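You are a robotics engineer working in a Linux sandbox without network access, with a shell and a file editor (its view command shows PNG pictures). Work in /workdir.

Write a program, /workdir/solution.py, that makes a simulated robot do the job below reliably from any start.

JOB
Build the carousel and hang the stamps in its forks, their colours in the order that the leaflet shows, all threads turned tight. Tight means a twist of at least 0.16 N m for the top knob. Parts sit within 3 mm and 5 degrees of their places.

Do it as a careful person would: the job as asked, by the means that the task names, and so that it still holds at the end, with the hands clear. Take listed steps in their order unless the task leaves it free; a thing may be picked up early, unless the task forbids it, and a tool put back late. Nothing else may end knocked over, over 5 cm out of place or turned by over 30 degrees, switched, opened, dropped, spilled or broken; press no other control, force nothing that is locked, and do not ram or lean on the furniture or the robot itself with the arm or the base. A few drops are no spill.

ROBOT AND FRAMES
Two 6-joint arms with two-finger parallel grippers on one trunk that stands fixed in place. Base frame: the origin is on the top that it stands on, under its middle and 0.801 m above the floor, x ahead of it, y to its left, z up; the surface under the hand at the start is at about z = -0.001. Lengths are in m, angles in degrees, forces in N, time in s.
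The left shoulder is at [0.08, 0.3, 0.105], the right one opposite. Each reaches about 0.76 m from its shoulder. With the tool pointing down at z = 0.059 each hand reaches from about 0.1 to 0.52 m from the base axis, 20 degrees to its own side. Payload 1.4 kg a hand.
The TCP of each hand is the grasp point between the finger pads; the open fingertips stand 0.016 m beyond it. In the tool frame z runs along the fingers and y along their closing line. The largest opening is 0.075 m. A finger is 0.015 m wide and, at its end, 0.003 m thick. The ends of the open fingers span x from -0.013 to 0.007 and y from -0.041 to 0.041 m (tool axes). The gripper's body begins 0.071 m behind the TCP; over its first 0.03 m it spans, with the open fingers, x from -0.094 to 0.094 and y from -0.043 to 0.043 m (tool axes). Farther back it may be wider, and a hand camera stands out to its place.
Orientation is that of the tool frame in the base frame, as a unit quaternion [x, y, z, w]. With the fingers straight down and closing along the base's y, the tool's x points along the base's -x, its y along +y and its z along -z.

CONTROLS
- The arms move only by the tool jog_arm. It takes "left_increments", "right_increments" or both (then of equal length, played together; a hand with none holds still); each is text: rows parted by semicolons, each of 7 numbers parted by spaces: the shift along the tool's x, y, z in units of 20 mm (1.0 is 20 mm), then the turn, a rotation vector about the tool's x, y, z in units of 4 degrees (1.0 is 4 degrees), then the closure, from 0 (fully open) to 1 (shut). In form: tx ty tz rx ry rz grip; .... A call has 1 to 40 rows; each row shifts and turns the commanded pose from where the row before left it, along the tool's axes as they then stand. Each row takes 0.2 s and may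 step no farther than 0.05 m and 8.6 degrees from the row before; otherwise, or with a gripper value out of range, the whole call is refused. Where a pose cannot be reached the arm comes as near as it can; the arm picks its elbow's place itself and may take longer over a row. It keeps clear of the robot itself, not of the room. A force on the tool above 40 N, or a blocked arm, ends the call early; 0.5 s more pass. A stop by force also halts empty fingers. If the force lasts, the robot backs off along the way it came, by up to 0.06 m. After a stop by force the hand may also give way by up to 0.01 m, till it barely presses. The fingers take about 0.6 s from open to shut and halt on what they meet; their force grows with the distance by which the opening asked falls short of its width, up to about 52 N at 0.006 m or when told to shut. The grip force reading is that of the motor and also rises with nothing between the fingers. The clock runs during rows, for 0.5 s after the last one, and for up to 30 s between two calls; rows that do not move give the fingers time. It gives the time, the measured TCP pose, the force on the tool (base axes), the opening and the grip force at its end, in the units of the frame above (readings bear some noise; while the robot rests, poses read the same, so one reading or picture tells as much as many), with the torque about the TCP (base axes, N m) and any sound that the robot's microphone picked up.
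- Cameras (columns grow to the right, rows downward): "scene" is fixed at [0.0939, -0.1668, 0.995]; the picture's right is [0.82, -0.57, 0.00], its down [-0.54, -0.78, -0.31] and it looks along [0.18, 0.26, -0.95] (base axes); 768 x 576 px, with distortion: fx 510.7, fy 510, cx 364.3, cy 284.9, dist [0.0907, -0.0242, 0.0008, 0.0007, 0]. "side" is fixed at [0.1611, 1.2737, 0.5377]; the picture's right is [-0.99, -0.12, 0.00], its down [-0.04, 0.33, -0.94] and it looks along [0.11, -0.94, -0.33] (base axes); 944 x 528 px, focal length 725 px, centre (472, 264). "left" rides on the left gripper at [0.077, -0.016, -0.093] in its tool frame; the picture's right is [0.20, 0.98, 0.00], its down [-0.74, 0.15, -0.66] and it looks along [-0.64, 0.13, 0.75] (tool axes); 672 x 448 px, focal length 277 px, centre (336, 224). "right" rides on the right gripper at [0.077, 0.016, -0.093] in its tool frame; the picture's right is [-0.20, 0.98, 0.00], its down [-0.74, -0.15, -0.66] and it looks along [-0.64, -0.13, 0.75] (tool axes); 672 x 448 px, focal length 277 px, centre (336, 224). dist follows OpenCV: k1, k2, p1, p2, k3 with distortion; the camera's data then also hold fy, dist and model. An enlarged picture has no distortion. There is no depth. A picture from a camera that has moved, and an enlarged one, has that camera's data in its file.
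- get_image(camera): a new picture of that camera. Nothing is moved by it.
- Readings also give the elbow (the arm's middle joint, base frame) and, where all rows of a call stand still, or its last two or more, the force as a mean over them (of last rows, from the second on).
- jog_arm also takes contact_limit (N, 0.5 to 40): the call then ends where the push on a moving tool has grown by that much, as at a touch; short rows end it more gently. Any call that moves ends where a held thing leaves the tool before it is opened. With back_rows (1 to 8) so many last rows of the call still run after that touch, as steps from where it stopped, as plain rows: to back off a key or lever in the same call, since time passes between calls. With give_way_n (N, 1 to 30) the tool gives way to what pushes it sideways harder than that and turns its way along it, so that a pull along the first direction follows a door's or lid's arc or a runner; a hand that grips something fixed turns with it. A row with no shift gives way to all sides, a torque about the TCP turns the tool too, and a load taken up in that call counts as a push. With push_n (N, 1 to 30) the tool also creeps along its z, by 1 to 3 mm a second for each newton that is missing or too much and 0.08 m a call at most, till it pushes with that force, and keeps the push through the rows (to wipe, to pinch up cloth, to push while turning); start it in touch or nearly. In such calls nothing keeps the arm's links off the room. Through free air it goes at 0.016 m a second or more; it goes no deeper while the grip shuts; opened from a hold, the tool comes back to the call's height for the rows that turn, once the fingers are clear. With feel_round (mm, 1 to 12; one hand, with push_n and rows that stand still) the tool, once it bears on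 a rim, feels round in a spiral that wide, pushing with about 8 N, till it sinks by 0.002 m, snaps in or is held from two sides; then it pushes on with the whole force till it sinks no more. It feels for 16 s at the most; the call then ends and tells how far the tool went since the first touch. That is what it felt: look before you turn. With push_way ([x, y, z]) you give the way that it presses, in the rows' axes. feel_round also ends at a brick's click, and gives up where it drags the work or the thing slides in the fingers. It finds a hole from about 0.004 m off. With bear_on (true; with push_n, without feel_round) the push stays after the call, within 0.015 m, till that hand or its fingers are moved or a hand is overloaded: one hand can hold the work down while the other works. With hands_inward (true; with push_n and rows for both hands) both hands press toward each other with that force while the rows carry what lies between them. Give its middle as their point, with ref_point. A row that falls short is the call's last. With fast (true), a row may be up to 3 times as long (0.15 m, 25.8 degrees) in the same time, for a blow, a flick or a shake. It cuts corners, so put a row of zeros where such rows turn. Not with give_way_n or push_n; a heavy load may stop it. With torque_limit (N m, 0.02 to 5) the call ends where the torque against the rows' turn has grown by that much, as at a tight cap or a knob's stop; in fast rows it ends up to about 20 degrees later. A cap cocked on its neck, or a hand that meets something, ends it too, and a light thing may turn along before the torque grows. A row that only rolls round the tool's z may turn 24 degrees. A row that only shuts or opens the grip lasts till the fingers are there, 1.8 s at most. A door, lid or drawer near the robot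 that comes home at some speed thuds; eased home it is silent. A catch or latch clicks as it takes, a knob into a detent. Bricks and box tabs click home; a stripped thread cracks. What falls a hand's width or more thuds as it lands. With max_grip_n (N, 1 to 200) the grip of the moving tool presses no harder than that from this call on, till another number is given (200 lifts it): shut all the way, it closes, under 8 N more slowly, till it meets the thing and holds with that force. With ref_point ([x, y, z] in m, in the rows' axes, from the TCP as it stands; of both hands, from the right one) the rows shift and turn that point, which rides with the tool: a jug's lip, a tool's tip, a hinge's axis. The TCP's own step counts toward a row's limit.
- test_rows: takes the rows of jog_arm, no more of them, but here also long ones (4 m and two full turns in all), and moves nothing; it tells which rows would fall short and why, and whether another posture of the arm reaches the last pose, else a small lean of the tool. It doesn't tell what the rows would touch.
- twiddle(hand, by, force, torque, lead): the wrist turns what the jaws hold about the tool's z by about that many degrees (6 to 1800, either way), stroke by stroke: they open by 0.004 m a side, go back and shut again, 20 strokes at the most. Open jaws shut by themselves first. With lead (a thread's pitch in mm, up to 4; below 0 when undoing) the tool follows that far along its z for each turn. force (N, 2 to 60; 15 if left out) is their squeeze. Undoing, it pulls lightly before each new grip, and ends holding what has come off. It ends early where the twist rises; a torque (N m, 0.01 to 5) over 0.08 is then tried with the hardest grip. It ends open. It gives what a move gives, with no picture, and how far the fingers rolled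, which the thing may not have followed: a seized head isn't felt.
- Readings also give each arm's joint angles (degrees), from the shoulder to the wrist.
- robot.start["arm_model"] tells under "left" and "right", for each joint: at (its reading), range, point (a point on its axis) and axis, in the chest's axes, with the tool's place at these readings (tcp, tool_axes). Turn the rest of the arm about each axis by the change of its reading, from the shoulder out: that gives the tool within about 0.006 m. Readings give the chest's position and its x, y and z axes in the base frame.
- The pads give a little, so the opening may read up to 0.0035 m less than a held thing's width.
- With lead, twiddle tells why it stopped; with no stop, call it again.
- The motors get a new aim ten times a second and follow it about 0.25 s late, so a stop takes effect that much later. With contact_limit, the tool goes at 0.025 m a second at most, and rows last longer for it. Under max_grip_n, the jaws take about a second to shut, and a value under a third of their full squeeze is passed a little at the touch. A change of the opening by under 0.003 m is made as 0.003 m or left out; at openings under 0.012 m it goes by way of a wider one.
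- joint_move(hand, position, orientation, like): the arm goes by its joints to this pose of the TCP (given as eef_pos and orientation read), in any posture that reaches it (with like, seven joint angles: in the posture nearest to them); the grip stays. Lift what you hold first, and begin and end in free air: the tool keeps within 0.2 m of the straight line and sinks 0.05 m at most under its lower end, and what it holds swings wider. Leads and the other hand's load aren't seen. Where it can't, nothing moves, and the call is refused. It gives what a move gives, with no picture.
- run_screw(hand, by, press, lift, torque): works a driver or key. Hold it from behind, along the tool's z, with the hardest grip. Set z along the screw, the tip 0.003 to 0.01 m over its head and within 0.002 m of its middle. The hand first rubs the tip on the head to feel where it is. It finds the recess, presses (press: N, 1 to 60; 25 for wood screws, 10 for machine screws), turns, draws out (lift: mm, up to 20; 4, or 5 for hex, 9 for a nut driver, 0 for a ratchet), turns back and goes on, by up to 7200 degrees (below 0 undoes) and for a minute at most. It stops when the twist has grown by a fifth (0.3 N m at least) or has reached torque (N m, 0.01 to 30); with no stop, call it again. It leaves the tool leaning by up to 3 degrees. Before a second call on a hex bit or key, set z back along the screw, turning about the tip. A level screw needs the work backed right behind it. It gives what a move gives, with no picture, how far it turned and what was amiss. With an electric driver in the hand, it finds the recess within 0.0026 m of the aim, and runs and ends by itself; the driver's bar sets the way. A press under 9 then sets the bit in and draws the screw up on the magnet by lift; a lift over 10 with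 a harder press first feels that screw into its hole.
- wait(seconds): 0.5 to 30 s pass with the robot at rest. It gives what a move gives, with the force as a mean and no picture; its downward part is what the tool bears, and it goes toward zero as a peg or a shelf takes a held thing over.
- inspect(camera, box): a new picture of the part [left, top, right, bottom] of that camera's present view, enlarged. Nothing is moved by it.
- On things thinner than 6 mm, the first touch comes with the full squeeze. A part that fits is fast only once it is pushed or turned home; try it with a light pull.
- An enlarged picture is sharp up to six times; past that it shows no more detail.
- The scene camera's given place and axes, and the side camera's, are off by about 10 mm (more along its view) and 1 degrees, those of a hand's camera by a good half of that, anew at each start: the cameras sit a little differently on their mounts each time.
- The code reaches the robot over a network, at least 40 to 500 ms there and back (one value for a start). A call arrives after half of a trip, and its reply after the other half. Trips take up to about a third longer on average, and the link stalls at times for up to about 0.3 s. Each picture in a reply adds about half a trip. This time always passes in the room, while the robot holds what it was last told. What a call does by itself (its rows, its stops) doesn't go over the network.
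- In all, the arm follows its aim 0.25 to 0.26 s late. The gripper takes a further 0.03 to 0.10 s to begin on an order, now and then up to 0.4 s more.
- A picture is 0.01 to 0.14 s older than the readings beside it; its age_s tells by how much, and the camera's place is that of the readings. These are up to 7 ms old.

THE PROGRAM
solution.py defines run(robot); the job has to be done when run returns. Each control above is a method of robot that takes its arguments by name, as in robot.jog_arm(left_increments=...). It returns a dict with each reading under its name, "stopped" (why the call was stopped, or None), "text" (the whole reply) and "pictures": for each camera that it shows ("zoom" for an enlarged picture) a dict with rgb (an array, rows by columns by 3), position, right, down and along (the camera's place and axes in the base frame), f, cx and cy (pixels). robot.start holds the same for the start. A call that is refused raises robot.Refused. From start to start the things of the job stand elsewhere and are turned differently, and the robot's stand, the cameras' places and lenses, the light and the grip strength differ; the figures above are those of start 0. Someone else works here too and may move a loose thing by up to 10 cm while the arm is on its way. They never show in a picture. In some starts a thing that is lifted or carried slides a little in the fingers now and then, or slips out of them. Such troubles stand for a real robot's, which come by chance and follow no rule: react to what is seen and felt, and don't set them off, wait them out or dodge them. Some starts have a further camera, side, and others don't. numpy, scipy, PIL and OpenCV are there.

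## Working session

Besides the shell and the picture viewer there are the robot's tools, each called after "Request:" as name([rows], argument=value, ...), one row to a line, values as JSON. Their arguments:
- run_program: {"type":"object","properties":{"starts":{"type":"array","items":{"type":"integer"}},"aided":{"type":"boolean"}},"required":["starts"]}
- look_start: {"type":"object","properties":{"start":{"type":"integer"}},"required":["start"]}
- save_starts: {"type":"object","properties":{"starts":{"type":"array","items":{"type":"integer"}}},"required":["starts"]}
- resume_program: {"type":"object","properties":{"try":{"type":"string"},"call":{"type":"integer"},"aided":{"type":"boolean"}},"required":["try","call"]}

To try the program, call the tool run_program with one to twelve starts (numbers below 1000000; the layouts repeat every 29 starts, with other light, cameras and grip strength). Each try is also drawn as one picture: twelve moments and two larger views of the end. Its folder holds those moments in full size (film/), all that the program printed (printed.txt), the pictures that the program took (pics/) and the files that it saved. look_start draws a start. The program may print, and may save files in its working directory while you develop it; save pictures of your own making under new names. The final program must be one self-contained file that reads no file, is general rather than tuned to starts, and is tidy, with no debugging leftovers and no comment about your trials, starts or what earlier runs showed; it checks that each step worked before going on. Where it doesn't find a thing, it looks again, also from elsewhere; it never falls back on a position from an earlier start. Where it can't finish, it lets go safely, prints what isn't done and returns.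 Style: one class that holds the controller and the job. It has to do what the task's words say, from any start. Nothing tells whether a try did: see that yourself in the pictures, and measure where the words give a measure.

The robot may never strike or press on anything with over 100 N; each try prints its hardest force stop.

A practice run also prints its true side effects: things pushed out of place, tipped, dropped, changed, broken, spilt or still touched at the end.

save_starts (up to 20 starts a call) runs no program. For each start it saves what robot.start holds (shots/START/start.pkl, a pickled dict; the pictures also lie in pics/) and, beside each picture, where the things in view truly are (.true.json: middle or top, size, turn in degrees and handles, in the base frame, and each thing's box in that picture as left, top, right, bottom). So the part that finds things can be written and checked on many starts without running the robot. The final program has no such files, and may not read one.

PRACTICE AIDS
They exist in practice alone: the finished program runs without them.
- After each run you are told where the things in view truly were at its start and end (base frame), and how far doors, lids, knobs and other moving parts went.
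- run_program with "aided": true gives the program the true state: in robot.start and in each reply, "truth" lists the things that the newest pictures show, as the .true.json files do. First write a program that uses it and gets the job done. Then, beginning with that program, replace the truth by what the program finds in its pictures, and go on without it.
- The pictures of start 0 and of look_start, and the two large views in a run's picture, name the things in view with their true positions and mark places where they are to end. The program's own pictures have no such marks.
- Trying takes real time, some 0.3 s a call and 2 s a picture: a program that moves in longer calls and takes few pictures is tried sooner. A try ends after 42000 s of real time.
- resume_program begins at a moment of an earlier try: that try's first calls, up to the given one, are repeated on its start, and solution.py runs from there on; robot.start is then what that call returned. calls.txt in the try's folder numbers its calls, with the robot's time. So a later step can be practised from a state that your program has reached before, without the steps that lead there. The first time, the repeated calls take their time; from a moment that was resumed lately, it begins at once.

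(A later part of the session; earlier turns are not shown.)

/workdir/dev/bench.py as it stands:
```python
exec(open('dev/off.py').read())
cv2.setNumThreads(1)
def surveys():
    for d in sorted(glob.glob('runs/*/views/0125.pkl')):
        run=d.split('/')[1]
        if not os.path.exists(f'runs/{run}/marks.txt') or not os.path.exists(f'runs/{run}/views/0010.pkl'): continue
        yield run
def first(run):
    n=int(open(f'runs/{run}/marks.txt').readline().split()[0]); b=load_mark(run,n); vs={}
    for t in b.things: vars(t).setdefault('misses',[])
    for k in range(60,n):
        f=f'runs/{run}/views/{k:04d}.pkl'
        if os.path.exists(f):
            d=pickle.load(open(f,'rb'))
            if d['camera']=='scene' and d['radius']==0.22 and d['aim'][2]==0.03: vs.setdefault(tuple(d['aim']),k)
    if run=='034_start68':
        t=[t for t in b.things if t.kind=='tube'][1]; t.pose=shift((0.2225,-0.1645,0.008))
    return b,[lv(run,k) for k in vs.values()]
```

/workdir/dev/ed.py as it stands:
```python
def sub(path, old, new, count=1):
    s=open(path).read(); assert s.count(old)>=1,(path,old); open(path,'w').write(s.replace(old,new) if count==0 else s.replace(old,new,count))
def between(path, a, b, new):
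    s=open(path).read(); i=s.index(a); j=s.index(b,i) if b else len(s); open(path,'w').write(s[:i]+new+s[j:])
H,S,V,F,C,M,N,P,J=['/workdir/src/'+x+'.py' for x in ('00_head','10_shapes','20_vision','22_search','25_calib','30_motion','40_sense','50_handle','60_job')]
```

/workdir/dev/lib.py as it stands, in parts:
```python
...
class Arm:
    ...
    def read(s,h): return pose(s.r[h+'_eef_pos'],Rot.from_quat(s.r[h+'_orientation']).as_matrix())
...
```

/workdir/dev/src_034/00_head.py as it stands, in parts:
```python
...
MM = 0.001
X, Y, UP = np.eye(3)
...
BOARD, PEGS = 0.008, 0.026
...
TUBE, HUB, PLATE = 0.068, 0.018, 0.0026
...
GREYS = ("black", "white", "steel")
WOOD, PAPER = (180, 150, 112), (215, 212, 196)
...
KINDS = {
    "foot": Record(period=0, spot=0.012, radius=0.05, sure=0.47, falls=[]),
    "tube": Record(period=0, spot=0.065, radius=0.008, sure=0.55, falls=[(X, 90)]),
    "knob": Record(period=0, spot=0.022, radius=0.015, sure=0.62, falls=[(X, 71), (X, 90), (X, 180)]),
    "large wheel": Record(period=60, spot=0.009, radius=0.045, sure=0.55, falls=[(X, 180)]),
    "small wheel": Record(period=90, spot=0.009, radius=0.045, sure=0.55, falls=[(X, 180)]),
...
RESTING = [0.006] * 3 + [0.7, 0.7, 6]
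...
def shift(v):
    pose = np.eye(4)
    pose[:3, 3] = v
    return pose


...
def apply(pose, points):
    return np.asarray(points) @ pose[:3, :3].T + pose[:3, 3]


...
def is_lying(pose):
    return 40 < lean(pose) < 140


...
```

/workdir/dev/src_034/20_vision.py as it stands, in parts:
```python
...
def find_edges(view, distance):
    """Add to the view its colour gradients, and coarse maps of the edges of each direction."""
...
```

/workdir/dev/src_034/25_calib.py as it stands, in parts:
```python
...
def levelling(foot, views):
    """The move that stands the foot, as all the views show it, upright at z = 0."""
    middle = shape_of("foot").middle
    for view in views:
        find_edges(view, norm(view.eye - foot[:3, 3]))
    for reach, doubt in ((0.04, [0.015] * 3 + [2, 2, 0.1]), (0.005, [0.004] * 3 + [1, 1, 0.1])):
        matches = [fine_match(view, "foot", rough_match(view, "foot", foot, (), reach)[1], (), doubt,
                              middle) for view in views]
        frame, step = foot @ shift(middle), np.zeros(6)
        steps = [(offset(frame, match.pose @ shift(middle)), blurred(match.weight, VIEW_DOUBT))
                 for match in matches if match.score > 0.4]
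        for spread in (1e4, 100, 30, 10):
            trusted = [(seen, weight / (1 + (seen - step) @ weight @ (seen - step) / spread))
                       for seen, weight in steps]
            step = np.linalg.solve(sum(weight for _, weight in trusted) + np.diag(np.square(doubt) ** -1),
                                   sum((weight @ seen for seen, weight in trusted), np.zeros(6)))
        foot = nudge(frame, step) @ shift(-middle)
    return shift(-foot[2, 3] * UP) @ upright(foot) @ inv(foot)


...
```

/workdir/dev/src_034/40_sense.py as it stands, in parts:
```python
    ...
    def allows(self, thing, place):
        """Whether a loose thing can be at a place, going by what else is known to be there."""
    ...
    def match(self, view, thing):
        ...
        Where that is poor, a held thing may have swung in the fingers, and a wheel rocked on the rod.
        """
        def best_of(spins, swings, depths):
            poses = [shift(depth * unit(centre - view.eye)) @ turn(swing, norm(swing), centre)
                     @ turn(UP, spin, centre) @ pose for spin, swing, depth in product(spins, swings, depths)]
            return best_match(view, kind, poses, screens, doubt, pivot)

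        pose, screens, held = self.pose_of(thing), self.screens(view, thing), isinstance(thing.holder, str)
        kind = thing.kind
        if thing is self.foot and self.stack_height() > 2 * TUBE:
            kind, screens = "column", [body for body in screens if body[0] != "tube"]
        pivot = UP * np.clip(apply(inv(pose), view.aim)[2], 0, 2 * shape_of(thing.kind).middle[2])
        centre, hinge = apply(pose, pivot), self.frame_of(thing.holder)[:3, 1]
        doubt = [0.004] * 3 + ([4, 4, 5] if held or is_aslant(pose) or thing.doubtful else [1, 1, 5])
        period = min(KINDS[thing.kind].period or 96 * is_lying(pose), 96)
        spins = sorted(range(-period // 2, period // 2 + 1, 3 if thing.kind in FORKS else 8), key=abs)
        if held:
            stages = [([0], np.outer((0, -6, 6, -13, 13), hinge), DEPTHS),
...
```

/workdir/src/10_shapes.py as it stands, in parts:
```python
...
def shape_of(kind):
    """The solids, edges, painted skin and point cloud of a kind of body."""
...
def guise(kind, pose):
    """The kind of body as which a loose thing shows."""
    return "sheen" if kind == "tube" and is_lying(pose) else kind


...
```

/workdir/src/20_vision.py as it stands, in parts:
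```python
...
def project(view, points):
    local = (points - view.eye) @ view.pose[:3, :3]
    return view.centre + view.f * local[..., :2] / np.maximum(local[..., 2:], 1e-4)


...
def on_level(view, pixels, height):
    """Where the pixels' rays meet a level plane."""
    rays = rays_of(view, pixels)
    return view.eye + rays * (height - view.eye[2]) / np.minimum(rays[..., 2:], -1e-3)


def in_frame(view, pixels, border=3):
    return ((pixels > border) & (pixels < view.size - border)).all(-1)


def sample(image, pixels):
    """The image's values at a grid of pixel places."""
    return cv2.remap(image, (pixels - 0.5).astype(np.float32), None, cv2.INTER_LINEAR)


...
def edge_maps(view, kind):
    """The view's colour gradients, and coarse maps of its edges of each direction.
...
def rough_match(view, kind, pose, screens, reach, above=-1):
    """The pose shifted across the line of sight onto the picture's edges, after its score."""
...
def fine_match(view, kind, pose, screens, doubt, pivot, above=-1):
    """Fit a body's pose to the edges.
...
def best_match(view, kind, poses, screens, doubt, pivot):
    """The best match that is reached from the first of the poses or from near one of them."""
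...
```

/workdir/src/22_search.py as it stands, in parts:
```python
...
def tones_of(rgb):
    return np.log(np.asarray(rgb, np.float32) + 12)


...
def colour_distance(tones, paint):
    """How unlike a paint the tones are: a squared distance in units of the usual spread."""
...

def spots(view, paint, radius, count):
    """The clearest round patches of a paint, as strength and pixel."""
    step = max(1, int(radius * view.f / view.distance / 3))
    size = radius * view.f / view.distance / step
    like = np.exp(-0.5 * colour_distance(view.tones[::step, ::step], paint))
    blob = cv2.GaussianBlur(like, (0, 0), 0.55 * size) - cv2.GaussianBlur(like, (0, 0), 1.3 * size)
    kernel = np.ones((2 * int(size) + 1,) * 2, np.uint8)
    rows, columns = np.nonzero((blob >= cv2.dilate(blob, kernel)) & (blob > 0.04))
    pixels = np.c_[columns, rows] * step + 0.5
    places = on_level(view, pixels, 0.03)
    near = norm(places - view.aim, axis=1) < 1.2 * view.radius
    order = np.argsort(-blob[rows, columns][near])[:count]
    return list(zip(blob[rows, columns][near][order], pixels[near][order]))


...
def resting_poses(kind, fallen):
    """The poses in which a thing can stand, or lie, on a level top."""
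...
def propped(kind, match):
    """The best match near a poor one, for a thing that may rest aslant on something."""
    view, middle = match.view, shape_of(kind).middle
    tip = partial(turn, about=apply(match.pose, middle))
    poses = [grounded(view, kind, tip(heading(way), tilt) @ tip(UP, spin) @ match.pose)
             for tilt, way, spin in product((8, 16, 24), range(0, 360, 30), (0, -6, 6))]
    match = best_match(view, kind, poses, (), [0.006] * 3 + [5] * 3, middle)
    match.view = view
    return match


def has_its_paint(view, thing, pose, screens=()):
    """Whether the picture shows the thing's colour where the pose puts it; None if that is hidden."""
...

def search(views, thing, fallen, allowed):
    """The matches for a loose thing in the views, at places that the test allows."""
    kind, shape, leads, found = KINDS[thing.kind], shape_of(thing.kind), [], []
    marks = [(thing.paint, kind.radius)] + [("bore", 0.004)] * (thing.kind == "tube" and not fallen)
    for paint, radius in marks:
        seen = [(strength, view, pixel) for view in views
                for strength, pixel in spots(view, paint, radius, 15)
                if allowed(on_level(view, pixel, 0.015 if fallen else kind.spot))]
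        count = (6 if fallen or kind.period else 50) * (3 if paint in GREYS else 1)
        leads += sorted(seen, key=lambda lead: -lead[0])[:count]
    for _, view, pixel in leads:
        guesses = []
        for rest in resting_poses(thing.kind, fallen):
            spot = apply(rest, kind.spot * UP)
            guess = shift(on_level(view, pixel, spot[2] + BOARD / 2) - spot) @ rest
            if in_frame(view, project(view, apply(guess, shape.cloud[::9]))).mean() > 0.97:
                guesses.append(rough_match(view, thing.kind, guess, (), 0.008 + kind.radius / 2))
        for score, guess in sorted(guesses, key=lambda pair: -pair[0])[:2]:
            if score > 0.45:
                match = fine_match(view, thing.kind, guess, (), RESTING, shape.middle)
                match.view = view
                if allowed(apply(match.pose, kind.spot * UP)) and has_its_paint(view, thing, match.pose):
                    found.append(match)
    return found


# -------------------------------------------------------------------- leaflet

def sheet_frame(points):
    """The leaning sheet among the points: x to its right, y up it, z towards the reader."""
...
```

```bash
cd /workdir; cat src/50_handle.py
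```

```text
    # ------------------------------------------------------------------- planning

    def stack_height(self):
        return BOSS + sum(STACK[thing.kind] for thing in self.held_by(self.foot))

    def rod_goals(self, thing):
        """Where a part may be let go on the rod: as low as the gripper's body allows."""
        height, period = self.stack_height(), KINDS[thing.kind].period or 10
        falls = [ROD_TOP - 0.004 - height] if thing.kind == "knob" else np.arange(0.001, 0.056, 0.006)
        first = bearing(self.foot.pose[:3, 3] - arm_base("left")) + period / 2
        return [Record(pose=shift(self.foot.pose[:3, 3] + (height + fall) * UP) @ turn(UP, first + yaw),
                       cost=fall / 0.01 + abs(wrap(yaw, period)) / 10, spin=0,
                       entry=(ROD_TOP + 0.018 - height - fall) * UP, exit=(0.06, 0.005))
                for yaw in range(0, 360, 10) for fall in falls if height + fall < ROD_TOP - 0.003]

    def fork_goals(self, stamp):
        """Where a stamp may be hung, each with the spin that its wheel needs beforehand."""
        wheel = self.part(stamp.kind.replace("stamp", "wheel"))
        colours, period = self.order[wheel.kind], KINDS[wheel.kind].period
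        forks, spins, goals = range(0, 360, period), [0], []
        for other in self.held_by(wheel):
            steps = colours.index(stamp.paint) - colours.index(other.paint)
            forks, spins = [other.fork + steps * period], range(-150, 181, 30)
        bother = 30 if isinstance(stamp.holder, str) else 4
        for fork, spin, side in product(forks, spins, (90, -90)):
            seat = shift(FORK_RADIUS[wheel.kind] * heading(fork) + (PLATE - UNDER_HEAD) * UP)
            seat = seat @ turn(UP, fork + side)
            frame = upright(self.pose_of(wheel)) @ turn(UP, spin)
            goals.append(Record(pose=frame @ seat, cost=bother * bool(spin) + abs(spin) / 50, spin=spin,
                                entry=0.034 * frame[:3, :3] @ heading(fork) + RAISED * UP,
                                exit=(0.025, 0.03), wheel=wheel, fork=fork, seat=seat))
        return goals

    def goals(self, thing):
        return self.rod_goals(thing) if thing.kind in STACK else self.fork_goals(thing)

    def plan(self, thing, goals, any_grip=True):
        """The best hand, grasp and goal for bringing a thing to one of the goals, or None."""
        if isinstance(thing.holder, str):
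            return self.plan_with(thing, goals, thing.grip, [(0, 0, self.tool(thing.holder), thing.pose)])
        pose = self.pose_of(thing)
        plans = (self.plan_with(thing, goals, grip, grasps_for(thing.kind, pose, grip))
                 for grip in grips_for(thing.kind, pose)[:None if any_grip and not thing.holder else 1])
        return next(filter(None, plans), None)

    def plan_with(self, thing, goals, grip, ways):
        @lru_cache(maxsize=None)
        def obstacles(hand, spin):
            body = goals[0].wheel if spin else self.foot
            with self.supposing(body, body.holder, self.pose_of(body) @ turn(UP, spin)):
                return self.obstacles(hand, [thing], True)

        @lru_cache(maxsize=None)
        def crowding(hand, joints, opening, spin, grasp):
            load = grasp is not None and Record(kind=thing.kind, pose=grasps[grasp])
            gap = self.clearance(hand, np.array(joints), obstacles(hand, spin), opening, load)
            return (max(0.018 - gap, 0) / 0.007) ** 2 if gap > (0.003 if held else 0.0055) else np.inf

        held, best = isinstance(thing.holder, str), Record(cost=np.inf)
        reaches = lru_cache(maxsize=None)(self.reaches)
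        grasp_costs, openings, tools, grasps = map(np.array, zip(*ways))
        taking = np.array([picking_path(tool) for tool in tools])
        seats = np.array([goal.pose for goal in goals]) @ inv(grasps)[:, None]
        entries = np.array([shift(goal.entry) for goal in goals])
        placing = np.stack([seats, entries @ seats, withdrawn(seats, *goals[0].exit)], 2)
        goal_costs = obliqueness(seats, entries[:, :3, 3]) + [goal.cost for goal in goals]
        for hand in [thing.holder] if held else [hand for hand in SIDE if not self.load(hand)]:
            take, place = self.joints_for(hand, taking), self.joints_for(hand, placing)
            costs = (strain(place, 4 * held) + self.dislike(hand, place)).max(-1) + goal_costs
            if not held:
                costs += (grasp_costs + (strain(take) + self.dislike(hand, take)).max(-1))[:, None]
            for i, j in zip(*np.unravel_index(np.argsort(costs, axis=None), costs.shape)):
                cost = costs[i, j]
                if cost >= best.cost:
                    break
                checks = [(joints, openings[i], 0, None) for joints in take[i] if not held]
                checks += [(joints, grip.width + RELEASE, goals[j].spin, grasp)
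                           for joints, grasp in zip(place[i, j], (None, i, None))]
                for joints, *state in checks:
                    if cost < best.cost:
                        cost += crowding(hand, tuple(joints.round(1)), *state)
                if cost < best.cost and (held or all(reaches(hand, tuple(joints)) for joints in take[i, ::-1])):
                    best = Record(cost=cost, hand=hand, thing=thing, tool=tools[i], grasp=grasps[i],
                                  grip=grip, opening=openings[i], goal=goals[j])
        return best if best.cost < np.inf else None

    # -------------------------------------------------------------------- picking

    def see(self, hand, thing):
        """Measure a thing with a hand's camera. Tell whether it was there."""
        shape = shape_of(thing.kind)
        point = apply(self.pose_of(thing), shape.middle)
        return bool(self.measure([hand], thing, [], point, min(shape.size + 0.018, 0.075)))

    def pick(self, plan, lift=0.04):
        """Take a thing as planned and lift it."""
        hand, thing, arm, grip = plan.hand, plan.thing, self.arms[plan.hand], plan.grip
        thing.grip = grip
        self.rest(OTHER[hand])
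        self.go(hand, self.joints_for(hand, picking_path(plan.tool)[0]), plan.opening)
        self.put(thing, thing.holder, plan.tool @ plan.grasp)
        spot = apply(self.pose_of(thing), grip.height * UP)
        for stage in (1, 2):
            if not self.see(hand, thing):
                thing.misses.append(apply(self.pose_of(thing), KINDS[thing.kind].spot * UP))
                raise RuntimeError(f"the {thing.name} is not where it was")
            path = picking_path(shift(apply(self.pose_of(thing), grip.height * UP) - spot) @ plan.tool)
            arm.way_out = path[stage - 1::-1]
            if not self.steer(hand, path[stage], slack=3 - stage):
                raise RuntimeError(f"the hand met something on its way to the {thing.name}")
        self.set_opening(hand, 0)
        if not self.holds(hand, thing):
            self.set_opening(hand, plan.opening)
            raise RuntimeError(f"the fingers missed the {thing.name}")
        self.put(thing, hand, self.pose_of(thing))
        thing.misses, arm.way_out = [], [shift(lift * UP) @ path[2]]
        self.back_out(hand)
        if not self.see(hand, thing):
            raise RuntimeError(f"the {thing.name} lies askew in the fingers")

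    def let_go(self, hand, goal):
        self.release(hand)
        self.arms[hand].way_out = [withdrawn(self.tool(hand), *goal.exit)]
        with suppress(RuntimeError):
            self.back_out(hand)

    @contextmanager
    def placing(self, thing, goal):
        """Carry a thing to a goal's entry, and let go at the end, also where it slipped in by itself."""
        hand = thing.holder
        self.rest(OTHER[hand])
        self.go(hand, self.joints_for(hand, shift(goal.entry) @ goal.pose @ inv(thing.pose)))
        try:
            yield hand
        except RuntimeError:
            if self.load(hand):
                raise
        self.let_go(hand, goal)

    # ------------------------------------------------------------ parts on the rod

    def watch(self, hand, point):
        """Bring a free hand's camera to where it sees a point from nearby."""
        outward = SIDE[hand] * bearing(point - arm_base(hand))
        obstacles, distance, choices = self.obstacles(hand), norm((point - arm_base(hand))[:2]), []
        for gap, aside, tilt in product((0.15, 0.19, 0.23, 0.11), (0, 15, -15, 30, -30, 42), (48, 40, 56)):
            joints = posture(hand, outward + aside, max(distance - gap, 0.15), point[2] + 0.035, tilt)
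            room = self.clearance(hand, joints, obstacles, FULL_OPENING)
            if joint_margin(joints) > 4 and room > 0.02:
                cost = abs(gap - 0.16) / 0.03 + abs(aside) / 20 + abs(tilt - 47) / 20 + max(0.04 - room, 0) / 0.004
                choices.append((cost + self.dislike(hand, joints), tuple(joints)))
        for _, joints in sorted(choices)[:6]:
            with suppress(RuntimeError):
                return self.go(hand, np.array(joints), FULL_OPENING)

    def on_axis(self, thing, height):
        """The tool's pose that holds its load on the rod's axis at a height."""
        on_foot = upright(inv(self.foot.pose) @ self.pose_of(thing))
        on_foot[:3, 3] = height * UP
        return self.foot.pose @ on_foot @ inv(thing.pose)

    def sight_rod(self, hand, thing):
        """Measure a held part against the rod's top, and return its pose in the foot's frame."""
        below = self.held_by(self.foot) if thing.kind == "knob" else []
        parts = [self.foot] + [other for other in below if other.kind == "small wheel"]
        seen = self.measure([hand, OTHER[hand]], thing, parts, apply(self.foot.pose, ROD_TOP * UP), 0.055)
        if thing not in seen or len(seen) < 2:
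            raise RuntimeError(f"the {thing.name} is not seen at the rod")
        return inv(self.foot.pose) @ self.pose_of(thing)

    def centre_over_rod(self, hand, thing):
        """Bring a held part's bore right over the rod's top."""
        for number in range(8):
            seen = self.sight_rod(hand, thing)
            if number and norm(seen[:2, 3]) < (0.7 + 0.1 * number) * MM and lean(seen) < 1.2:
                return
            self.steer(hand, self.on_axis(thing, ROD_TOP + 0.005), 0.003)
        raise RuntimeError(f"the {thing.name} does not come to rest over the rod")

    def let_down(self, hand, thing, low, stride):
        """Lower a part along the rod. Where it catches, lift it and try a little to one side."""
        high, left = self.height_of(thing), self.tool(hand)[:3, 1]
        for ahead, aside in WIGGLES:
            wiggle = shift((aside * left + ahead * np.cross(left, UP)) * MM)
            for height in np.linspace(high, low, int(abs(high - low) / stride) + 2):
                went = self.glide(hand, wiggle @ self.on_axis(thing, height), stride / 2)
                if not went or self.height_of(thing) > height + 0.0025 + stride / 6:
                    high = self.height_of(thing) + 0.005
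                    break
            else:
                return True
        return False

    def slide_on(self, thing, goal):
        """Put a held part over the rod and let it down to its place."""
        low = (goal.pose - self.foot.pose)[2, 3]
        with self.placing(thing, goal) as hand:
            self.watch(OTHER[hand], apply(self.foot.pose, ROD_TOP * UP))
            self.centre_over_rod(hand, thing)
            self.arms[hand].way_out = [shift(0.012 * UP) @ self.tool(hand)]
            self.let_down(hand, thing, max(low, ROD_TOP - 0.008), 0.0035)
            seen = self.sight_rod(hand, thing)
            if seen[2, 3] > max(low, ROD_TOP - 0.006) + 0.003 or norm(seen[:2, 3]) > 0.0025:
                raise RuntimeError(f"the {thing.name} did not go over the rod")
            for height, stride in ((SHOULDER - 0.006, 0.0035), (low, 0.015)):
                if low < ROD_TOP - 0.008 and not self.let_down(hand, thing, max(low, height), stride):
                    if self.height_of(thing) > min(low + 0.02, SHOULDER - 0.004):
                        raise RuntimeError(f"the {thing.name} sticks on the rod")
        self.put_on_rod(thing, ROD_TOP - 0.005 if thing.kind == "knob" else self.stack_height())
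        self.confirm_on_rod([hand, OTHER[hand]], thing)

    def put_on_rod(self, thing, height):
        self.put(thing, self.foot, upright(self.pose_of(thing)))
        thing.pose[:3, 3] = height * UP

    def confirm_on_rod(self, cameras, thing):
        """Check that one of the cameras sees a part on the rod where it is believed to sit."""
        height, thing.doubtful = thing.pose[2, 3], True
        for camera in cameras:
            view = self.look(camera, apply(self.pose_of(thing), STACK[thing.kind] * UP), 0.055)
            match = self.match(view, thing)
            if match.score > 0.52 and norm(match.step[:3]) < 0.009 and lean(match.pose) < 6:
                self.put(thing, self.foot, match.pose)
                self.put_on_rod(thing, height)
                thing.doubtful = False
                return
        raise RuntimeError(f"the {thing.name} is not in its place")

    # ------------------------------------------------------------------- the knob

    def at_knob(self, facing, tilt, up=0):
        point = apply(self.pose_of(self.part("knob")), (GRIPS["knob"].height + up) * UP)
        return tool_pose(point, facing, tilt) @ inv(shift(GRIPS["knob"].point))

    def best_stroke(self):
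        """The hand, the tilt and the clockwise facings of the longest stroke on the knob."""
        strokes = []
        for hand, tilt in product(SIDE, (28, 34, 40, 46)):
            obstacles = self.obstacles(hand, [self.part("knob")], True)
            middle, facings = bearing(self.foot.pose[:3, 3] - arm_base(hand)), set()
            for way in (1, -1):
                for facing in middle + way * np.arange(0, 61, 7.5):
                    joints, above = (self.joints_for(hand, self.at_knob(facing, tilt, up)) for up in (0, 0.03))
                    if (min(joint_margin(joints), joint_margin(above) + 5) < 8
                            or self.clearance(hand, joints, obstacles, 0.04) < 0.012):
                        break
                    facings.add(facing)
            reach = norm(self.foot.pose[:3, 3] - arm_base(hand))
            strokes.append((len(facings) - tilt / 20 - 5 * reach, hand, tilt, sorted(facings)[::-1]))
        _, hand, tilt, facings = max(strokes)
        if len(facings) < 5:
            raise RuntimeError("the knob cannot be reached for turning")
        return hand, tilt, facings

    def thread_left(self, hand):
        """Measure the carousel's place, and how high the knob still stands over the small wheel."""
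        knob, wheel = self.part("knob"), self.part("small wheel")
        seen = self.measure([hand], knob, [wheel], apply(self.foot.pose, 0.195 * UP), 0.055)
        self.put_on_rod(knob, knob.pose[2, 3])
        if len(seen) < 2:
            raise RuntimeError("the knob is not seen on the rod")
        return knob.pose[2, 3] - self.stack_height()

    def stroke(self, hand, tilt, facings, push, rows):
        """Grip the knob and turn it, pressing down so that the foot stays put.

        Return the twists that were read, one for every so many rows.
        """
        knob, twists = self.part("knob"), []
        self.steer(hand, self.at_knob(facings[0], tilt), slack=1.4)
        self.set_opening(hand, 0)
        gripped = self.holds(hand, knob)
        postures = [self.joints_for(hand, self.at_knob(facing, tilt)) for facing in facings]
        if gripped:
            self.play(hand, [pressing(hand, postures[0], push)], 0.005)
            for first in range(1, len(postures), rows):
                self.play(hand, [pressing(hand, joints, push) for joints in postures[first:first + rows]], 0.06)
                twists.append(self.reply[hand + "_torque"][2])
            self.play(hand, postures[-1:], 0.005)
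        self.set_opening(hand, IDLE_OPENING)
        if not gripped:
            raise RuntimeError("the fingers missed the knob")
        return twists

    def screw_down(self):
        """Turn the knob home, stroke by stroke, till it takes well over the twist asked for."""
        hand, tilt, facings = self.best_stroke()
        arm, running = self.arms[hand], []
        self.rest(OTHER[hand])
        self.go(hand, self.joints_for(hand, self.at_knob(facings[0], tilt, 0.03)))
        arm.way_out = [self.tool(hand)]
        for number in range(70):
            left = self.thread_left(hand)
            if len(running) > 3 and running[-1] > np.percentile(running, 40) + 0.75 * TIGHT:
                slowly = np.linspace(facings[0], facings[0] - 18, 7)
                twist = np.median(self.stroke(hand, tilt, slowly, 11, 1)[2:]) - np.percentile(running, 40)
                self.glide(hand, self.at_knob(facings[0], tilt))
                if twist > 1.6 * TIGHT:
                    self.tight = min(left, self.thread_left(hand)) < 0.002
                    break
            running += self.stroke(hand, tilt, facings, 6, len(facings) if left > 0.0015 else 4)
            self.play(hand, [self.joints_for(hand, self.at_knob(facing, tilt)) for facing in facings[::-1]], 0.06)
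        self.back_out(hand)
        if not self.tight:
            raise RuntimeError("the knob does not go tight")

    # ------------------------------------------------------------------ the stamps

    def at_fork(self, stamp, goal, out, up):
        """The tool's pose that holds a stamp so far outside and above its seat."""
        wheel = self.pose_of(goal.wheel)
        head = upright(wheel @ goal.seat @ shift(UNDER_HEAD * UP))
        away = out * unit(wheel[:3, :3] @ heading(goal.fork) * (1, 1, 0)) + up * UP
        return shift(away) @ head @ shift(-UNDER_HEAD * UP) @ inv(stamp.pose)

    def sight_fork(self, hand, stamp, goal):
        """Measure a stamp against its wheel, and return the step from its seat to where it is."""
        seat = goal.seat @ shift(UNDER_HEAD * UP)
        point = (apply(self.pose_of(stamp), 0.036 * UP) * 2 + self.pose_of(goal.wheel)[:3, 3]) / 3
        if len(self.measure([hand], stamp, [goal.wheel], point, 0.07)) < 2:
            raise RuntimeError(f"the {stamp.name} is not seen at the {goal.wheel.name}")
        return offset(seat, inv(self.pose_of(goal.wheel)) @ self.pose_of(stamp) @ shift(UNDER_HEAD * UP))

    def lower_into_fork(self, hand, stamp, goal):
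        self.arms[hand].way_out = [self.at_fork(stamp, goal, out, RAISED) for out in (0, 0.034)]
        self.sight_fork(hand, stamp, goal)
        self.steer(hand, self.at_fork(stamp, goal, SEATED, 0.003), 0.003)
        self.glide(hand, self.at_fork(stamp, goal, SEATED, 0.0005), 0.002)

    def put_in_fork(self, stamp, goal):
        self.put(stamp, goal.wheel, self.pose_of(stamp))
        stamp.fork, stamp.doubtful = goal.fork, True

    def confirm_hung(self, hand, stamp, goal):
        """Check that a stamp hangs in its fork. It stays doubtful if it needs setting straight."""
        miss = self.sight_fork(hand, stamp, goal)
        if norm(miss[:3]) > 0.016:
            raise RuntimeError(f"the {stamp.name} is not in its fork")
        sight = apply(stamp.pose, UNDER_HEAD * UP) - (inv(self.pose_of(goal.wheel)) @ self.camera_pose(hand))[:3, 3]
        outward = (miss[:3] - sight * miss[2] / min(sight[2], -0.03)) @ heading(goal.fork)
        errors = np.r_[outward / 0.0025, norm(miss[:3]) / 0.006, norm(miss[3:5]) / 4, abs(miss[5]) / 3.3]
        stamp.doubtful = errors.max() > 1 + 0.15 * stamp.rounds
        stamp.rounds += stamp.doubtful

    def hang(self, stamp, goal):
        """Slide a held stamp's neck into its fork from outside, and let its head down on it."""
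        with self.placing(stamp, goal) as hand:
            for _ in range(2):
                if abs(self.sight_fork(hand, stamp, goal)[:3] @ heading(goal.fork + 90)) > 0.016:
                    raise RuntimeError(f"the {goal.wheel.name} has turned")
                self.steer(hand, self.at_fork(stamp, goal, 0.025, RAISED), 0.004)
            self.arms[hand].way_out = [self.tool(hand)]
            self.glide(hand, self.at_fork(stamp, goal, 0.0015, RAISED), 0.003)
            self.lower_into_fork(hand, stamp, goal)
        self.put_in_fork(stamp, goal)
        self.confirm_hung(hand, stamp, goal)

    def lead_round(self, stamps, spin):
        """Take one of the hanging stamps, spin its wheel by it and set it straight in its fork."""
        plans = [self.plan(stamp, [goal for goal in self.fork_goals(stamp)
                                   if goal.spin == spin and goal.seat[:3, 0] @ stamp.pose[:3, 0] > 0])
                 for stamp in stamps]
        plan = min(filter(None, plans), key=lambda plan: plan.cost, default=None)
        if plan is None:
            return False
        hand, stamp, goal = plan.hand, plan.thing, plan.goal
        try:
            self.pick(plan, 0.005)
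            self.sight_fork(hand, stamp, goal)
            if not self.plan(stamp, [goal]):
                raise RuntimeError(f"the {stamp.name} has turned in the fingers")
            start, axis = self.at_fork(stamp, goal, 0.0025, 0.005), self.foot.pose[:3, 3]
            self.play(hand, [self.joints_for(hand, turn(UP, angle, axis) @ start)
                             for angle in np.linspace(0, spin, abs(spin) // 3 + 1)])
            place = (inv(self.pose_of(goal.wheel)) @ self.pose_of(stamp))[:3, 3]
            goal.wheel.pose = goal.wheel.pose @ turn(UP, bearing(place) - goal.fork)
            self.lower_into_fork(hand, stamp, goal)
        finally:
            self.let_go(hand, goal)
            self.put_in_fork(stamp, goal)
        self.confirm_hung(hand, stamp, goal)
        return True

    # ------------------------------------------------------------- setting aside

    def free_places(self, thing):
        """The best places on the work top that look flat and have room, each after its cost."""
        size = shape_of(thing.kind).size
        grid = np.array(list(product(np.arange(0.16, 0.42, 0.02), np.arange(-0.42, 0.5, 0.02), [0.0])))
        tree = cKDTree(np.vstack([apply(self.pose_of(other), shape_of(other.kind).cloud)[:, :2]
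                                  for other in self.known() if other is not thing]))
        room = np.min([tree.query(grid[:, :2])[0], norm(grid - self.foot.pose[:3, 3], axis=1) - 0.09]
                      + [distance_to(self.fixtures, grid + up * UP) for up in (0, 0.13)], 0) - size
        self.park()
        view = self.look("scene", np.array([0.28, 0.04, 0]), 0.5)
        width = 2 * int((size + 0.012) * view.f / view.distance) + 1
        disc = cv2.getStructuringElement(cv2.MORPH_ELLIPSE, (width, width))
        contrast = sample(cv2.dilate(np.sqrt(view.tensor[..., 2]), disc), project(view, grid)[None])[0]
        costs = (np.maximum(0.1 - room, 0) / 0.015 + norm(grid - (0.25, 0, 0), axis=1) / 0.08
                 + np.minimum(contrast, 0.12) / 0.01)
        places = []
        for k in np.argsort(costs):
            if room[k] > 0.015 and all(norm(grid[k] - other) > 0.08 for _, other in places):
                places.append((costs[k], grid[k]))
        return places[:6]

    def table_goals(self, thing, places, rest):
        """The ways to set a thing down at the places. To lay it costs as much more as to stand it up."""
        goals, lying = [], is_lying(rest)
        for (cost, place), yaw in product(places, range(0, 360, 20 if lying else 10)):
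            goals.append(table_goal(shift(place + BOARD * UP) @ turn(UP, yaw) @ rest, cost))
            if lying:
                with self.supposing(thing, None, goals[-1].pose):
                    plan = self.plan(thing, self.table_goals(thing, [(0, place)], np.eye(4)), False)
                goals[-1].cost += plan.cost if plan else 30
        return goals

    def set_aside(self, thing, to_be_fitted=False):
        """Stand a thing at a free place, if asked at one from which it can be fitted.

        What cannot be stood up at once is laid there. Tell whether it could be done.
        """
        def fits_from(place):
            with self.supposing(thing, None, shift(place)):
                return self.plan(thing, self.goals(thing)) if to_be_fitted else self.stays_in_reach(thing)

        if not thing.holder and not self.can_lift(thing):
            return False
        places = self.free_places(thing)
        places = [pair for pair in places if fits_from(pair[1])] or places * bool(thing.holder)
        kind, pose = thing.kind, self.pose_of(thing)
        tipped = turn(self.frame_of(thing.holder)[:3, 1], -90 * (lean(pose) > 140)) @ pose
        for rest in (np.eye(4), nearest_rest(kind, tipped), set_down(kind, pose)) if places else ():
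            goals = self.table_goals(thing, places, rest)
            plan = self.plan(thing, goals)
            if plan:
                if not thing.holder:
                    self.pick(plan)
                self.put_down(thing, (self.plan(thing, goals) or plan).goal)
                return True
        return False

    def can_lift(self, thing):
        return bool(self.plan(thing, [table_goal(self.pose_of(thing), 0, 0)]))

    def stays_in_reach(self, thing):
        """Whether a loose thing can still be lifted when the carousel has grown to its full size."""
        sweep = self.new_thing("sweep", None)
        sweep.pose = self.foot.pose
        try:
            return self.can_lift(thing)
        finally:
            self.things.remove(sweep)

    def put_down(self, thing, goal):
        """Lower a held thing till the work top bears it, and let go."""
        with self.placing(thing, goal) as hand:
            self.see(hand, thing)
            for height in np.arange(0.005, -0.015, -0.002):
                tool = shift(height * UP) @ goal.pose @ inv(thing.pose)
                self.glide(hand, tool, 0.005)
                if height < 0 and self.tool(hand)[2, 3] > tool[2, 3] + 0.0025:
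                    break
        if not self.see(hand, thing):
            raise RuntimeError(f"the {thing.name} did not stay where it was put")
```

```bash
cd /workdir; sed -n 75,290p src/30_motion.py
```

```text
    def held_by(self, holder):
        return [thing for thing in self.things if thing.holder == holder]

    def fitted(self):
        return [thing for thing in self.things if isinstance(thing.holder, Record)]

    def loose(self):
        return [thing for thing in self.held_by(None) if thing is not self.foot]

    @contextmanager
    def supposing(self, thing, holder, pose):
        """Take a thing to be elsewhere for a moment."""
        before = thing.holder, thing.pose
        self.put(thing, holder, pose)
        yield
        thing.holder, thing.pose = before

    # ------------------------------------------------------------------ clearance

    def obstacles(self, hand, without=(), working=False):
        """What a hand has to keep clear of.

        At work the other arm makes way, and the fingers may go down to the top.
        """
        clouds = [apply(self.pose_of(thing), shape_of(thing.kind).cloud) for thing in self.known()
                  if thing.holder != hand and thing not in without]
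        frames = self.frames(OTHER[hand], parked(OTHER[hand]) if working else self.joints(OTHER[hand]))
        near, far = link_balls(frames)
        gripper = moved_balls(frames[-1], gripper_balls(OTHER[hand], self.arms[OTHER[hand]].opening))
        balls = np.vstack([near, far, gripper[gripper[:, 3] > 0], gripper[gripper[:, 3] < 0][::12]])
        return Record(tree=cKDTree(np.vstack(clouds + [-UP])), balls=balls,
                      floors=(BOARD, -1) if working else (self.floor, self.floor))

    def clearance(self, hand, joints, obstacles, opening=None, load=None):
        """The least gap between an arm in a posture, with its load, and anything else."""
        frames = self.frames(hand, joints)
        if opening is None:
            opening = load.grip.width if load else self.arms[hand].opening
        balls = gripper_balls(hand, opening)
        if load:
            points = apply(load.pose, shape_of(load.kind).cloud[::7])
            balls = np.vstack([balls, np.c_[points, np.zeros(len(points))]])
        near, far = link_balls(frames)
        balls = np.vstack([far, moved_balls(frames[-1], balls)])
        centres, radii = balls[:, :3], balls[:, 3]
        own = (cdist(centres, near[:, :3]) - near[:, 3]).min(1) + 0.004
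        own[:len(far)] = 1
        others = np.min([obstacles.tree.query(centres, eps=0.1, distance_upper_bound=0.06 + self.caution)[0],
                         (cdist(centres, obstacles.balls[:, :3]) - obstacles.balls[:, 3]).min(1) - 0.01,
                         distance_to(self.fixtures, centres)], 0)
        height = centres[:, 2] - np.where(radii > 0, *obstacles.floors)
        return (np.min([own, others - self.caution, height], 0) - radii).min()

    def route(self, hand, goal, margin=MARGIN):
        """Postures that lead clear of everything to the goal, or None."""
        load, obstacles = self.load(hand), self.obstacles(hand)
        nodes = [self.joints(hand), goal]
        ends = [(end, self.clearance(hand, end, obstacles, load=load)) for end in nodes]
        for end in nodes[:2]:
            tool = self.frames(hand, end)[-1]
            back = -heading(bearing(-tool[:3, 0]))
            for away, up in ((0, 0.04), (0, 0.1), (0.05, 0.05), (0.1, 0.03), (0.1, 0.12), (0, 0.18)):
                nodes.append(self.joints_for(hand, shift(away * back + up * UP) @ tool))
        for outward, shape in product(-np.linspace(nodes[0][0], goal[0], 3), WAYPOINTS):
            nodes.append(posture(hand, outward, *shape))
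        nodes = nodes[:2] + [np.clip(node, *(JOINT_RANGE + (4, -4)).T) for node in nodes[2:]]

        @lru_cache(maxsize=None)
        def free(i, j):
            share, length = 0, travel(nodes[i], nodes[j]) + 1e-6
            while share < 1:
                joints = nodes[i] + share * (nodes[j] - nodes[i])
                needed = min([margin] + [gap - 1.5 * MM + margin * travel(end, joints) / 0.075
                                         for end, gap in ends])
                spare = self.clearance(hand, joints, obstacles, load=load) - needed
                if spare < 0:
                    return False
                share += np.clip(0.7 * spare, 0.008, 0.03) / length
            return True

        lengths = np.array([[travel(a, b) + 0.03 for b in nodes] for a in nodes])
        while True:
            way, before = [1], dijkstra(lengths, indices=0, return_predecessors=True)[1]
            if before[1] < 0:
                return None
            while way[0]:
                way.insert(0, before[way[0]])
            legs, postures = list(zip(way, way[1:])), [nodes[k] for k in way[1:]]
            passed = next((k for k, leg in enumerate(legs) if not free(*leg)), len(legs))
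            if passed == len(legs):
                passed = self.permitted(hand, postures)
            if passed == len(legs):
                return postures
            lengths[legs[passed]] = lengths[legs[passed][::-1]] = np.inf

    def test(self, hand, postures):
        """What the robot has to say against going through the postures."""
        arm = self.arms[hand]
        steps = steps_through(hand, [arm.aim, *postures])
        return self.robot.test_rows(**increments(hand, steps, arm.opening))["text"]

    def permitted(self, hand, postures):
        """How many of the postures an arm gets to, as the robot keeps clear of itself."""
        count, starts = 40 // len(postures), [self.arms[hand].aim] + postures
        aims = np.vstack([np.linspace(a, b, count + 1)[1:] for a, b in zip(starts, postures)])
        short = re.search(r"fall short: row (\d+)", self.test(hand, aims))
        return (int(short[1]) - 1) // count if short else len(postures)

    def reaches(self, hand, joints):
        """Whether the robot lets an arm stand in a posture, which it is asked where that is near it."""
        place = self.frames(hand, joints)[-1, :3, 3]
        return place[0] > 0.23 or "no clear posture" not in self.test(hand, [joints])

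    def dislike(self, hand, joints):
        """The cost of postures near those in which something has gone wrong."""
        return sum((3 * np.exp(-(travel(joints, other) / 0.07) ** 2) for other in self.arms[hand].setbacks),
                   np.zeros(joints.shape[:-1]))

    # --------------------------------------------------------------------- motion

    def play(self, hand, postures, stride=0.035):
        """Move through the postures, by about stride a row. Tell whether the move was completed."""
        arm, steps, completed = self.arms[hand], [], True
        for goal in postures:
            count = max(travel(arm.aim, goal) / stride, 1)
            while True:
                leg = steps_through(hand, np.linspace(arm.aim, goal, round(count) + 1))
                if norm(leg[:, :3], axis=1).max() < 0.048 and norm(leg[:, 3:], axis=1).max() < 8.3:
                    break
                count = 1.15 * count + 1
            steps, arm.aim = [*steps, *leg], goal
        while steps and completed:
            self.reply = self.robot.jog_arm(**increments(hand, steps[:40], arm.opening))
            steps, completed = steps[40:], not (self.reply["stopped"] or "out of reach" in self.reply["text"])
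        if not completed:
            arm.aim = self.joints(hand)
        thing = self.load(hand)
        if thing and not self.holds(hand, thing):
            self.release(hand)
            raise RuntimeError(f"the {thing.name} slipped out of the fingers")
        return completed

    def back_out(self, hand):
        """Leave a narrow place by the way that was noted on going in."""
        arm = self.arms[hand]
        while arm.way_out:
            self.glide(hand, arm.way_out.pop(0), 0.006)

    def go(self, hand, goal, opening=IDLE_OPENING):
        """Travel through free air to a posture, with the fingers so far open if they are empty."""
        arm = self.arms[hand]
        self.back_out(hand)
        arm.errand = goal
        if not self.load(hand) and opening != arm.opening:
            if opening < arm.opening:
                self.set_opening(hand, opening)
            arm.opening = opening
        elif travel(arm.aim, goal) < 0.01:
            return
        postures = self.route(hand, goal) or self.route(hand, goal, MARGIN / 3)
        if postures is None:
            raise RuntimeError(f"the {hand} arm has no free way")
        if not self.play(hand, postures):
            raise RuntimeError(f"the {hand} arm was stopped on its way")
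        self.settle(hand, 0.7)

    def rest(self, hand, berth=PARKING[0]):
        """Swing an arm out of the way, but not beyond the work top if it holds something."""
        self.go(hand, posture(hand, *(CARRYING if self.load(hand) else berth)))

    def park(self, berth=PARKING[0]):
        for hand in SIDE:
            self.rest(hand, berth)

    def glide(self, hand, goal, stride=0.008):
        """Move the tool straight to a pose. Tell whether the move was completed."""
        arm = self.arms[hand]
        start = self.frames(hand, arm.aim)[-1]
        step = offset(start, goal)
        count = int(max(norm(step[:3]) / stride, norm(step[3:]) / 5)) + 1
        postures = [self.joints_for(hand, nudge(start, step * (k + 1) / count)) for k in range(count)]
        if min(map(joint_margin, postures)) < -1:
            raise RuntimeError(f"the {hand} arm cannot reach")
        return self.play(hand, postures)

    def steer(self, hand, goal, stride=0.008, slack=1):
        """Glide to a pose till the soft joints come to rest there. Tell whether they did."""
        for _ in range(4):
            if not self.glide(hand, goal, stride):
                return False
            self.settle(hand, 0.45)
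            miss = offset(self.tool(hand), goal)
            if norm(miss / (MM, MM, 1.6 * MM, 1, 1, 1)) < slack:
                break
        return norm(miss[:3]) < 3 * MM

    def settle(self, hand, share):
        """Learn from where the joints have come to rest what they are truly aiming at."""
        arm = self.arms[hand]
        arm.aim = arm.aim + share * (self.joints(hand) - arm.aim)

    def set_opening(self, hand, opening):
        arm = self.arms[hand]
        arm.opening = opening
        self.play(hand, [arm.aim])

    def holds(self, hand, thing):
        return -0.007 < self.width(hand) - thing.grip.width < 0.009

    def release(self, hand):
        """Open the fingers a little, and leave the load where it is."""
        thing = self.load(hand)
        if thing:
            self.put(thing, None, self.pose_of(thing))
            self.arms[hand].way_out = []
            self.set_opening(hand, max(thing.grip.width, self.width(hand)) + RELEASE)
```

```bash
cd /workdir; cat > /tmp/e.py <<'E'
exec(open('dev/ed.py').read())
sub(C,'        find_edges(view, norm(view.eye - foot[:3, 3]))','        view.distance, view.edges = norm(view.eye - foot[:3, 3]), {}')
sub(P,'''        contrast = sample(cv2.dilate(np.sqrt(view.tensor[..., 2]), disc), project(view, grid)[None])[0]
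''','''        contrast = cv2.dilate(np.sqrt(edge_maps(view, thing.kind).tensor[..., 2]), disc)
        contrast = sample(contrast, project(view, grid)[None])[0]
''')
between(F,'def spots(','@lru_cache(maxsize=None)\ndef resting_poses','''def patches(paint, size, tones):
    """How clearly each place of a map is the middle of a round patch of a paint."""
    like = np.exp(-0.5 * colour_distance(tones, paint))
    return 25 * (cv2.GaussianBlur(like, (0, 0), 0.55 * size) - cv2.GaussianBlur(like, (0, 0), 1.3 * size))


def bores(tones):
    """How clearly each place of a map in millimetres is a tube's end: dark within an even ring."""
    light, radii = tones.mean(2), np.hypot(*np.mgrid[-8:9, -8:9])
    ring = np.uint8(np.abs(radii - 6.55) < 0.75)
    low, high = cv2.erode(light, ring), cv2.dilate(light, ring)
    return (low - cv2.dilate(light, np.uint8(radii < 2.3))) / (high - low + 0.15)


def spots(views, height, step, clearness):
    """The places on a level that stand out in a map of the views, the clearest first, with their views."""
    found, aims = [], np.array([view.aim[:2] for view in views])
    for own, view in enumerate(views):
        ticks = np.arange(-1.2 * view.radius, 1.2 * view.radius, step)
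        middle = on_level(view, project(view, view.aim), height)
        places = middle + np.stack(np.meshgrid(ticks, ticks, 0), -1)[:, :, 0]
        pixels = project(view, places)
        tones = sample(view.tones, pixels)
        tones[~in_frame(view, pixels)] = tones_of(WOOD)
        levels = clearness(tones)
        peaks = (levels >= cv2.dilate(levels, np.ones((7, 7)))) & (levels > 1)
        for level, place in zip(levels[peaks], places[peaks]):
            distances = norm(aims - place[:2], axis=1)
            if distances[own] < distances.min() + 0.02:
                found.append((level, view, place))
    return [spot[1:] for spot in sorted(found, key=lambda spot: -spot[0])]


''')
between(F,'def search(','\n\n# -------------------------------------------------------------------- leaflet','''def search(views, thing, fallen, allowed):
    """The matches for a loose thing in the views, at places that the test allows."""
    kind, shape, found = KINDS[thing.kind], shape_of(thing.kind), []
    if thing.kind == "tube" and not fallen:
        leads = spots(views, TUBE + BOARD / 2, MM, bores)
    else:
        step = min(kind.radius / 3, 0.005)
        leads = spots(views, BOARD / 2 + (0.011 if fallen else kind.spot), step,
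                      partial(patches, thing.paint, kind.radius / step))
    for view, place in [lead for lead in leads if allowed(lead[1])][:20 if thing.paint in GREYS else 6]:
        guesses = []
        for rest in resting_poses(thing.kind, fallen):
            spot = apply(rest, kind.spot * UP)
            guess = shift(on_level(view, project(view, place), spot[2] + BOARD / 2) - spot) @ rest
            if in_frame(view, project(view, apply(guess, shape.cloud[::9]))).mean() > 0.85:
                guesses.append(rough_match(view, guise(thing.kind, guess), guess, (), 0.008 + kind.radius / 2))
        for score, guess in sorted(guesses, key=lambda pair: -pair[0])[:2]:
            if score > 0.45:
                match = fine_match(view, guise(thing.kind, guess), guess, (), RESTING, shape.middle)
                match.view = view
                if allowed(apply(match.pose, kind.spot * UP)) and has_its_paint(view, thing, match.pose):
                    found.append(match)
    return found
''')
sub(F,'best_match(view, kind, poses, (), [0.006]','best_match(view, guise(kind, match.pose), poses, (), [0.006]')
sub(N,'        kind = thing.kind\n','        kind = thing.kind if held else guise(thing.kind, pose)\n')
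E
python3 /tmp/e.py
cat > /tmp/b.py <<'E'
exec(open('dev/bench.py').read())
for run in list(surveys())[int(sys.argv[1])::2]:
    b,views=first(run); true={t.number:t.pose for t in b.things}; out=[]
    for t in b.things[1:]: t.pose=None
    for t in b.things:
        mid=shape_of(t.kind).middle; P=apply(true[t.number],mid); al=partial(b.allows,t); ly=is_lying(true[t.number])
        d=lambda m:min(norm((apply(m.pose,mid)-apply(true[o.number],mid))[:2]) for o in b.things if o.name==t.name)<0.06
        ms=[search(views,t,f,al) for f in (False,True)]
        g=max([m.score for m in ms[int(ly)] if norm((apply(m.pose,mid)-P)[:2])<0.012],default=0); w=[max([m.score for m in x if not d(m)],default=0) for x in ms]
        if g<max(w)+0.2 or g<0.5 or max(w)>0.45 or t.kind=='tube': out.append('%s%s %.2f/%.2f,%.2f'%(t.name[:3],'_'*int(ly),g,*w))
        t.pose=true[t.number]
    print(run[4:],' | '.join(out),flush=True)
E
time (python3 /tmp/b.py 0 > /tmp/b0 2>&1 & python3 /tmp/b.py 1 > /tmp/b1 2>&1; wait); cat /tmp/b0 /tmp/b1
```

```text
start11 yel 0.47/0.00,0.20 | tub 0.78/0.00,0.00 | tub 0.71/0.00,0.00
start34 tub 0.78/0.00,0.00 | tub 0.78/0.00,0.00
start39 bla 0.62/0.42,0.36 | tub 0.80/0.00,0.00 | tub 0.78/0.00,0.00
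start36 tub 0.75/0.00,0.26 | tub 0.76/0.00,0.26 | kno 0.86/0.27,0.47
start40 tub 0.77/0.00,0.00 | tub 0.74/0.00,0.00
start29 pin 0.55/0.00,0.40 | tub 0.77/0.00,0.00 | tub 0.63/0.00,0.00
start32 tub 0.73/0.00,0.00 | tub 0.72/0.00,0.00
start43 tub 0.75/0.00,0.00 | tub 0.70/0.00,0.00 | kno 0.88/0.29,0.47
start59 tub 0.83/0.00,0.00 | tub 0.79/0.00,0.00
start67 pin 0.54/0.34,0.00 | tub 0.81/0.00,0.00 | tub 0.77/0.00,0.00 | kno 0.89/0.39,0.46
start6 bla 0.58/0.43,0.39 | pin 0.44/0.33,0.28 | tub 0.70/0.00,0.31 | tub 0.59/0.00,0.31
start38 gre 0.59/0.39,0.25 | tub 0.72/0.00,0.00 | tub 0.63/0.00,0.00
start35 tub 0.84/0.00,0.23 | tub 0.64/0.00,0.23
start37 blu 0.49/0.25,0.28 | pin 0.48/0.28,0.00 | tub 0.62/0.19,0.00 | tub_ 0.61/0.19,0.00
start62 tub 0.77/0.00,0.00 | tub 0.77/0.00,0.00
start30 tub 0.79/0.00,0.00 | tub 0.60/0.00,0.00
start42 tub 0.74/0.00,0.00 | tub 0.71/0.00,0.00
start58 ora 0.53/0.37,0.27 | tub 0.72/0.00,0.00 | tub 0.70/0.00,0.00 | kno 0.84/0.35,0.45
start63 bla 0.64/0.45,0.33 | pin 0.49/0.21,0.24 | whi 0.67/0.46,0.35 | tub 0.76/0.00,0.00 | tub 0.68/0.00,0.00 | kno_ 0.77/0.44,0.47
start68 tub 0.62/0.00,0.00 | tub 0.77/0.00,0.00
real	1m38.057s
user	3m13.751s
sys	0m0.499s
```

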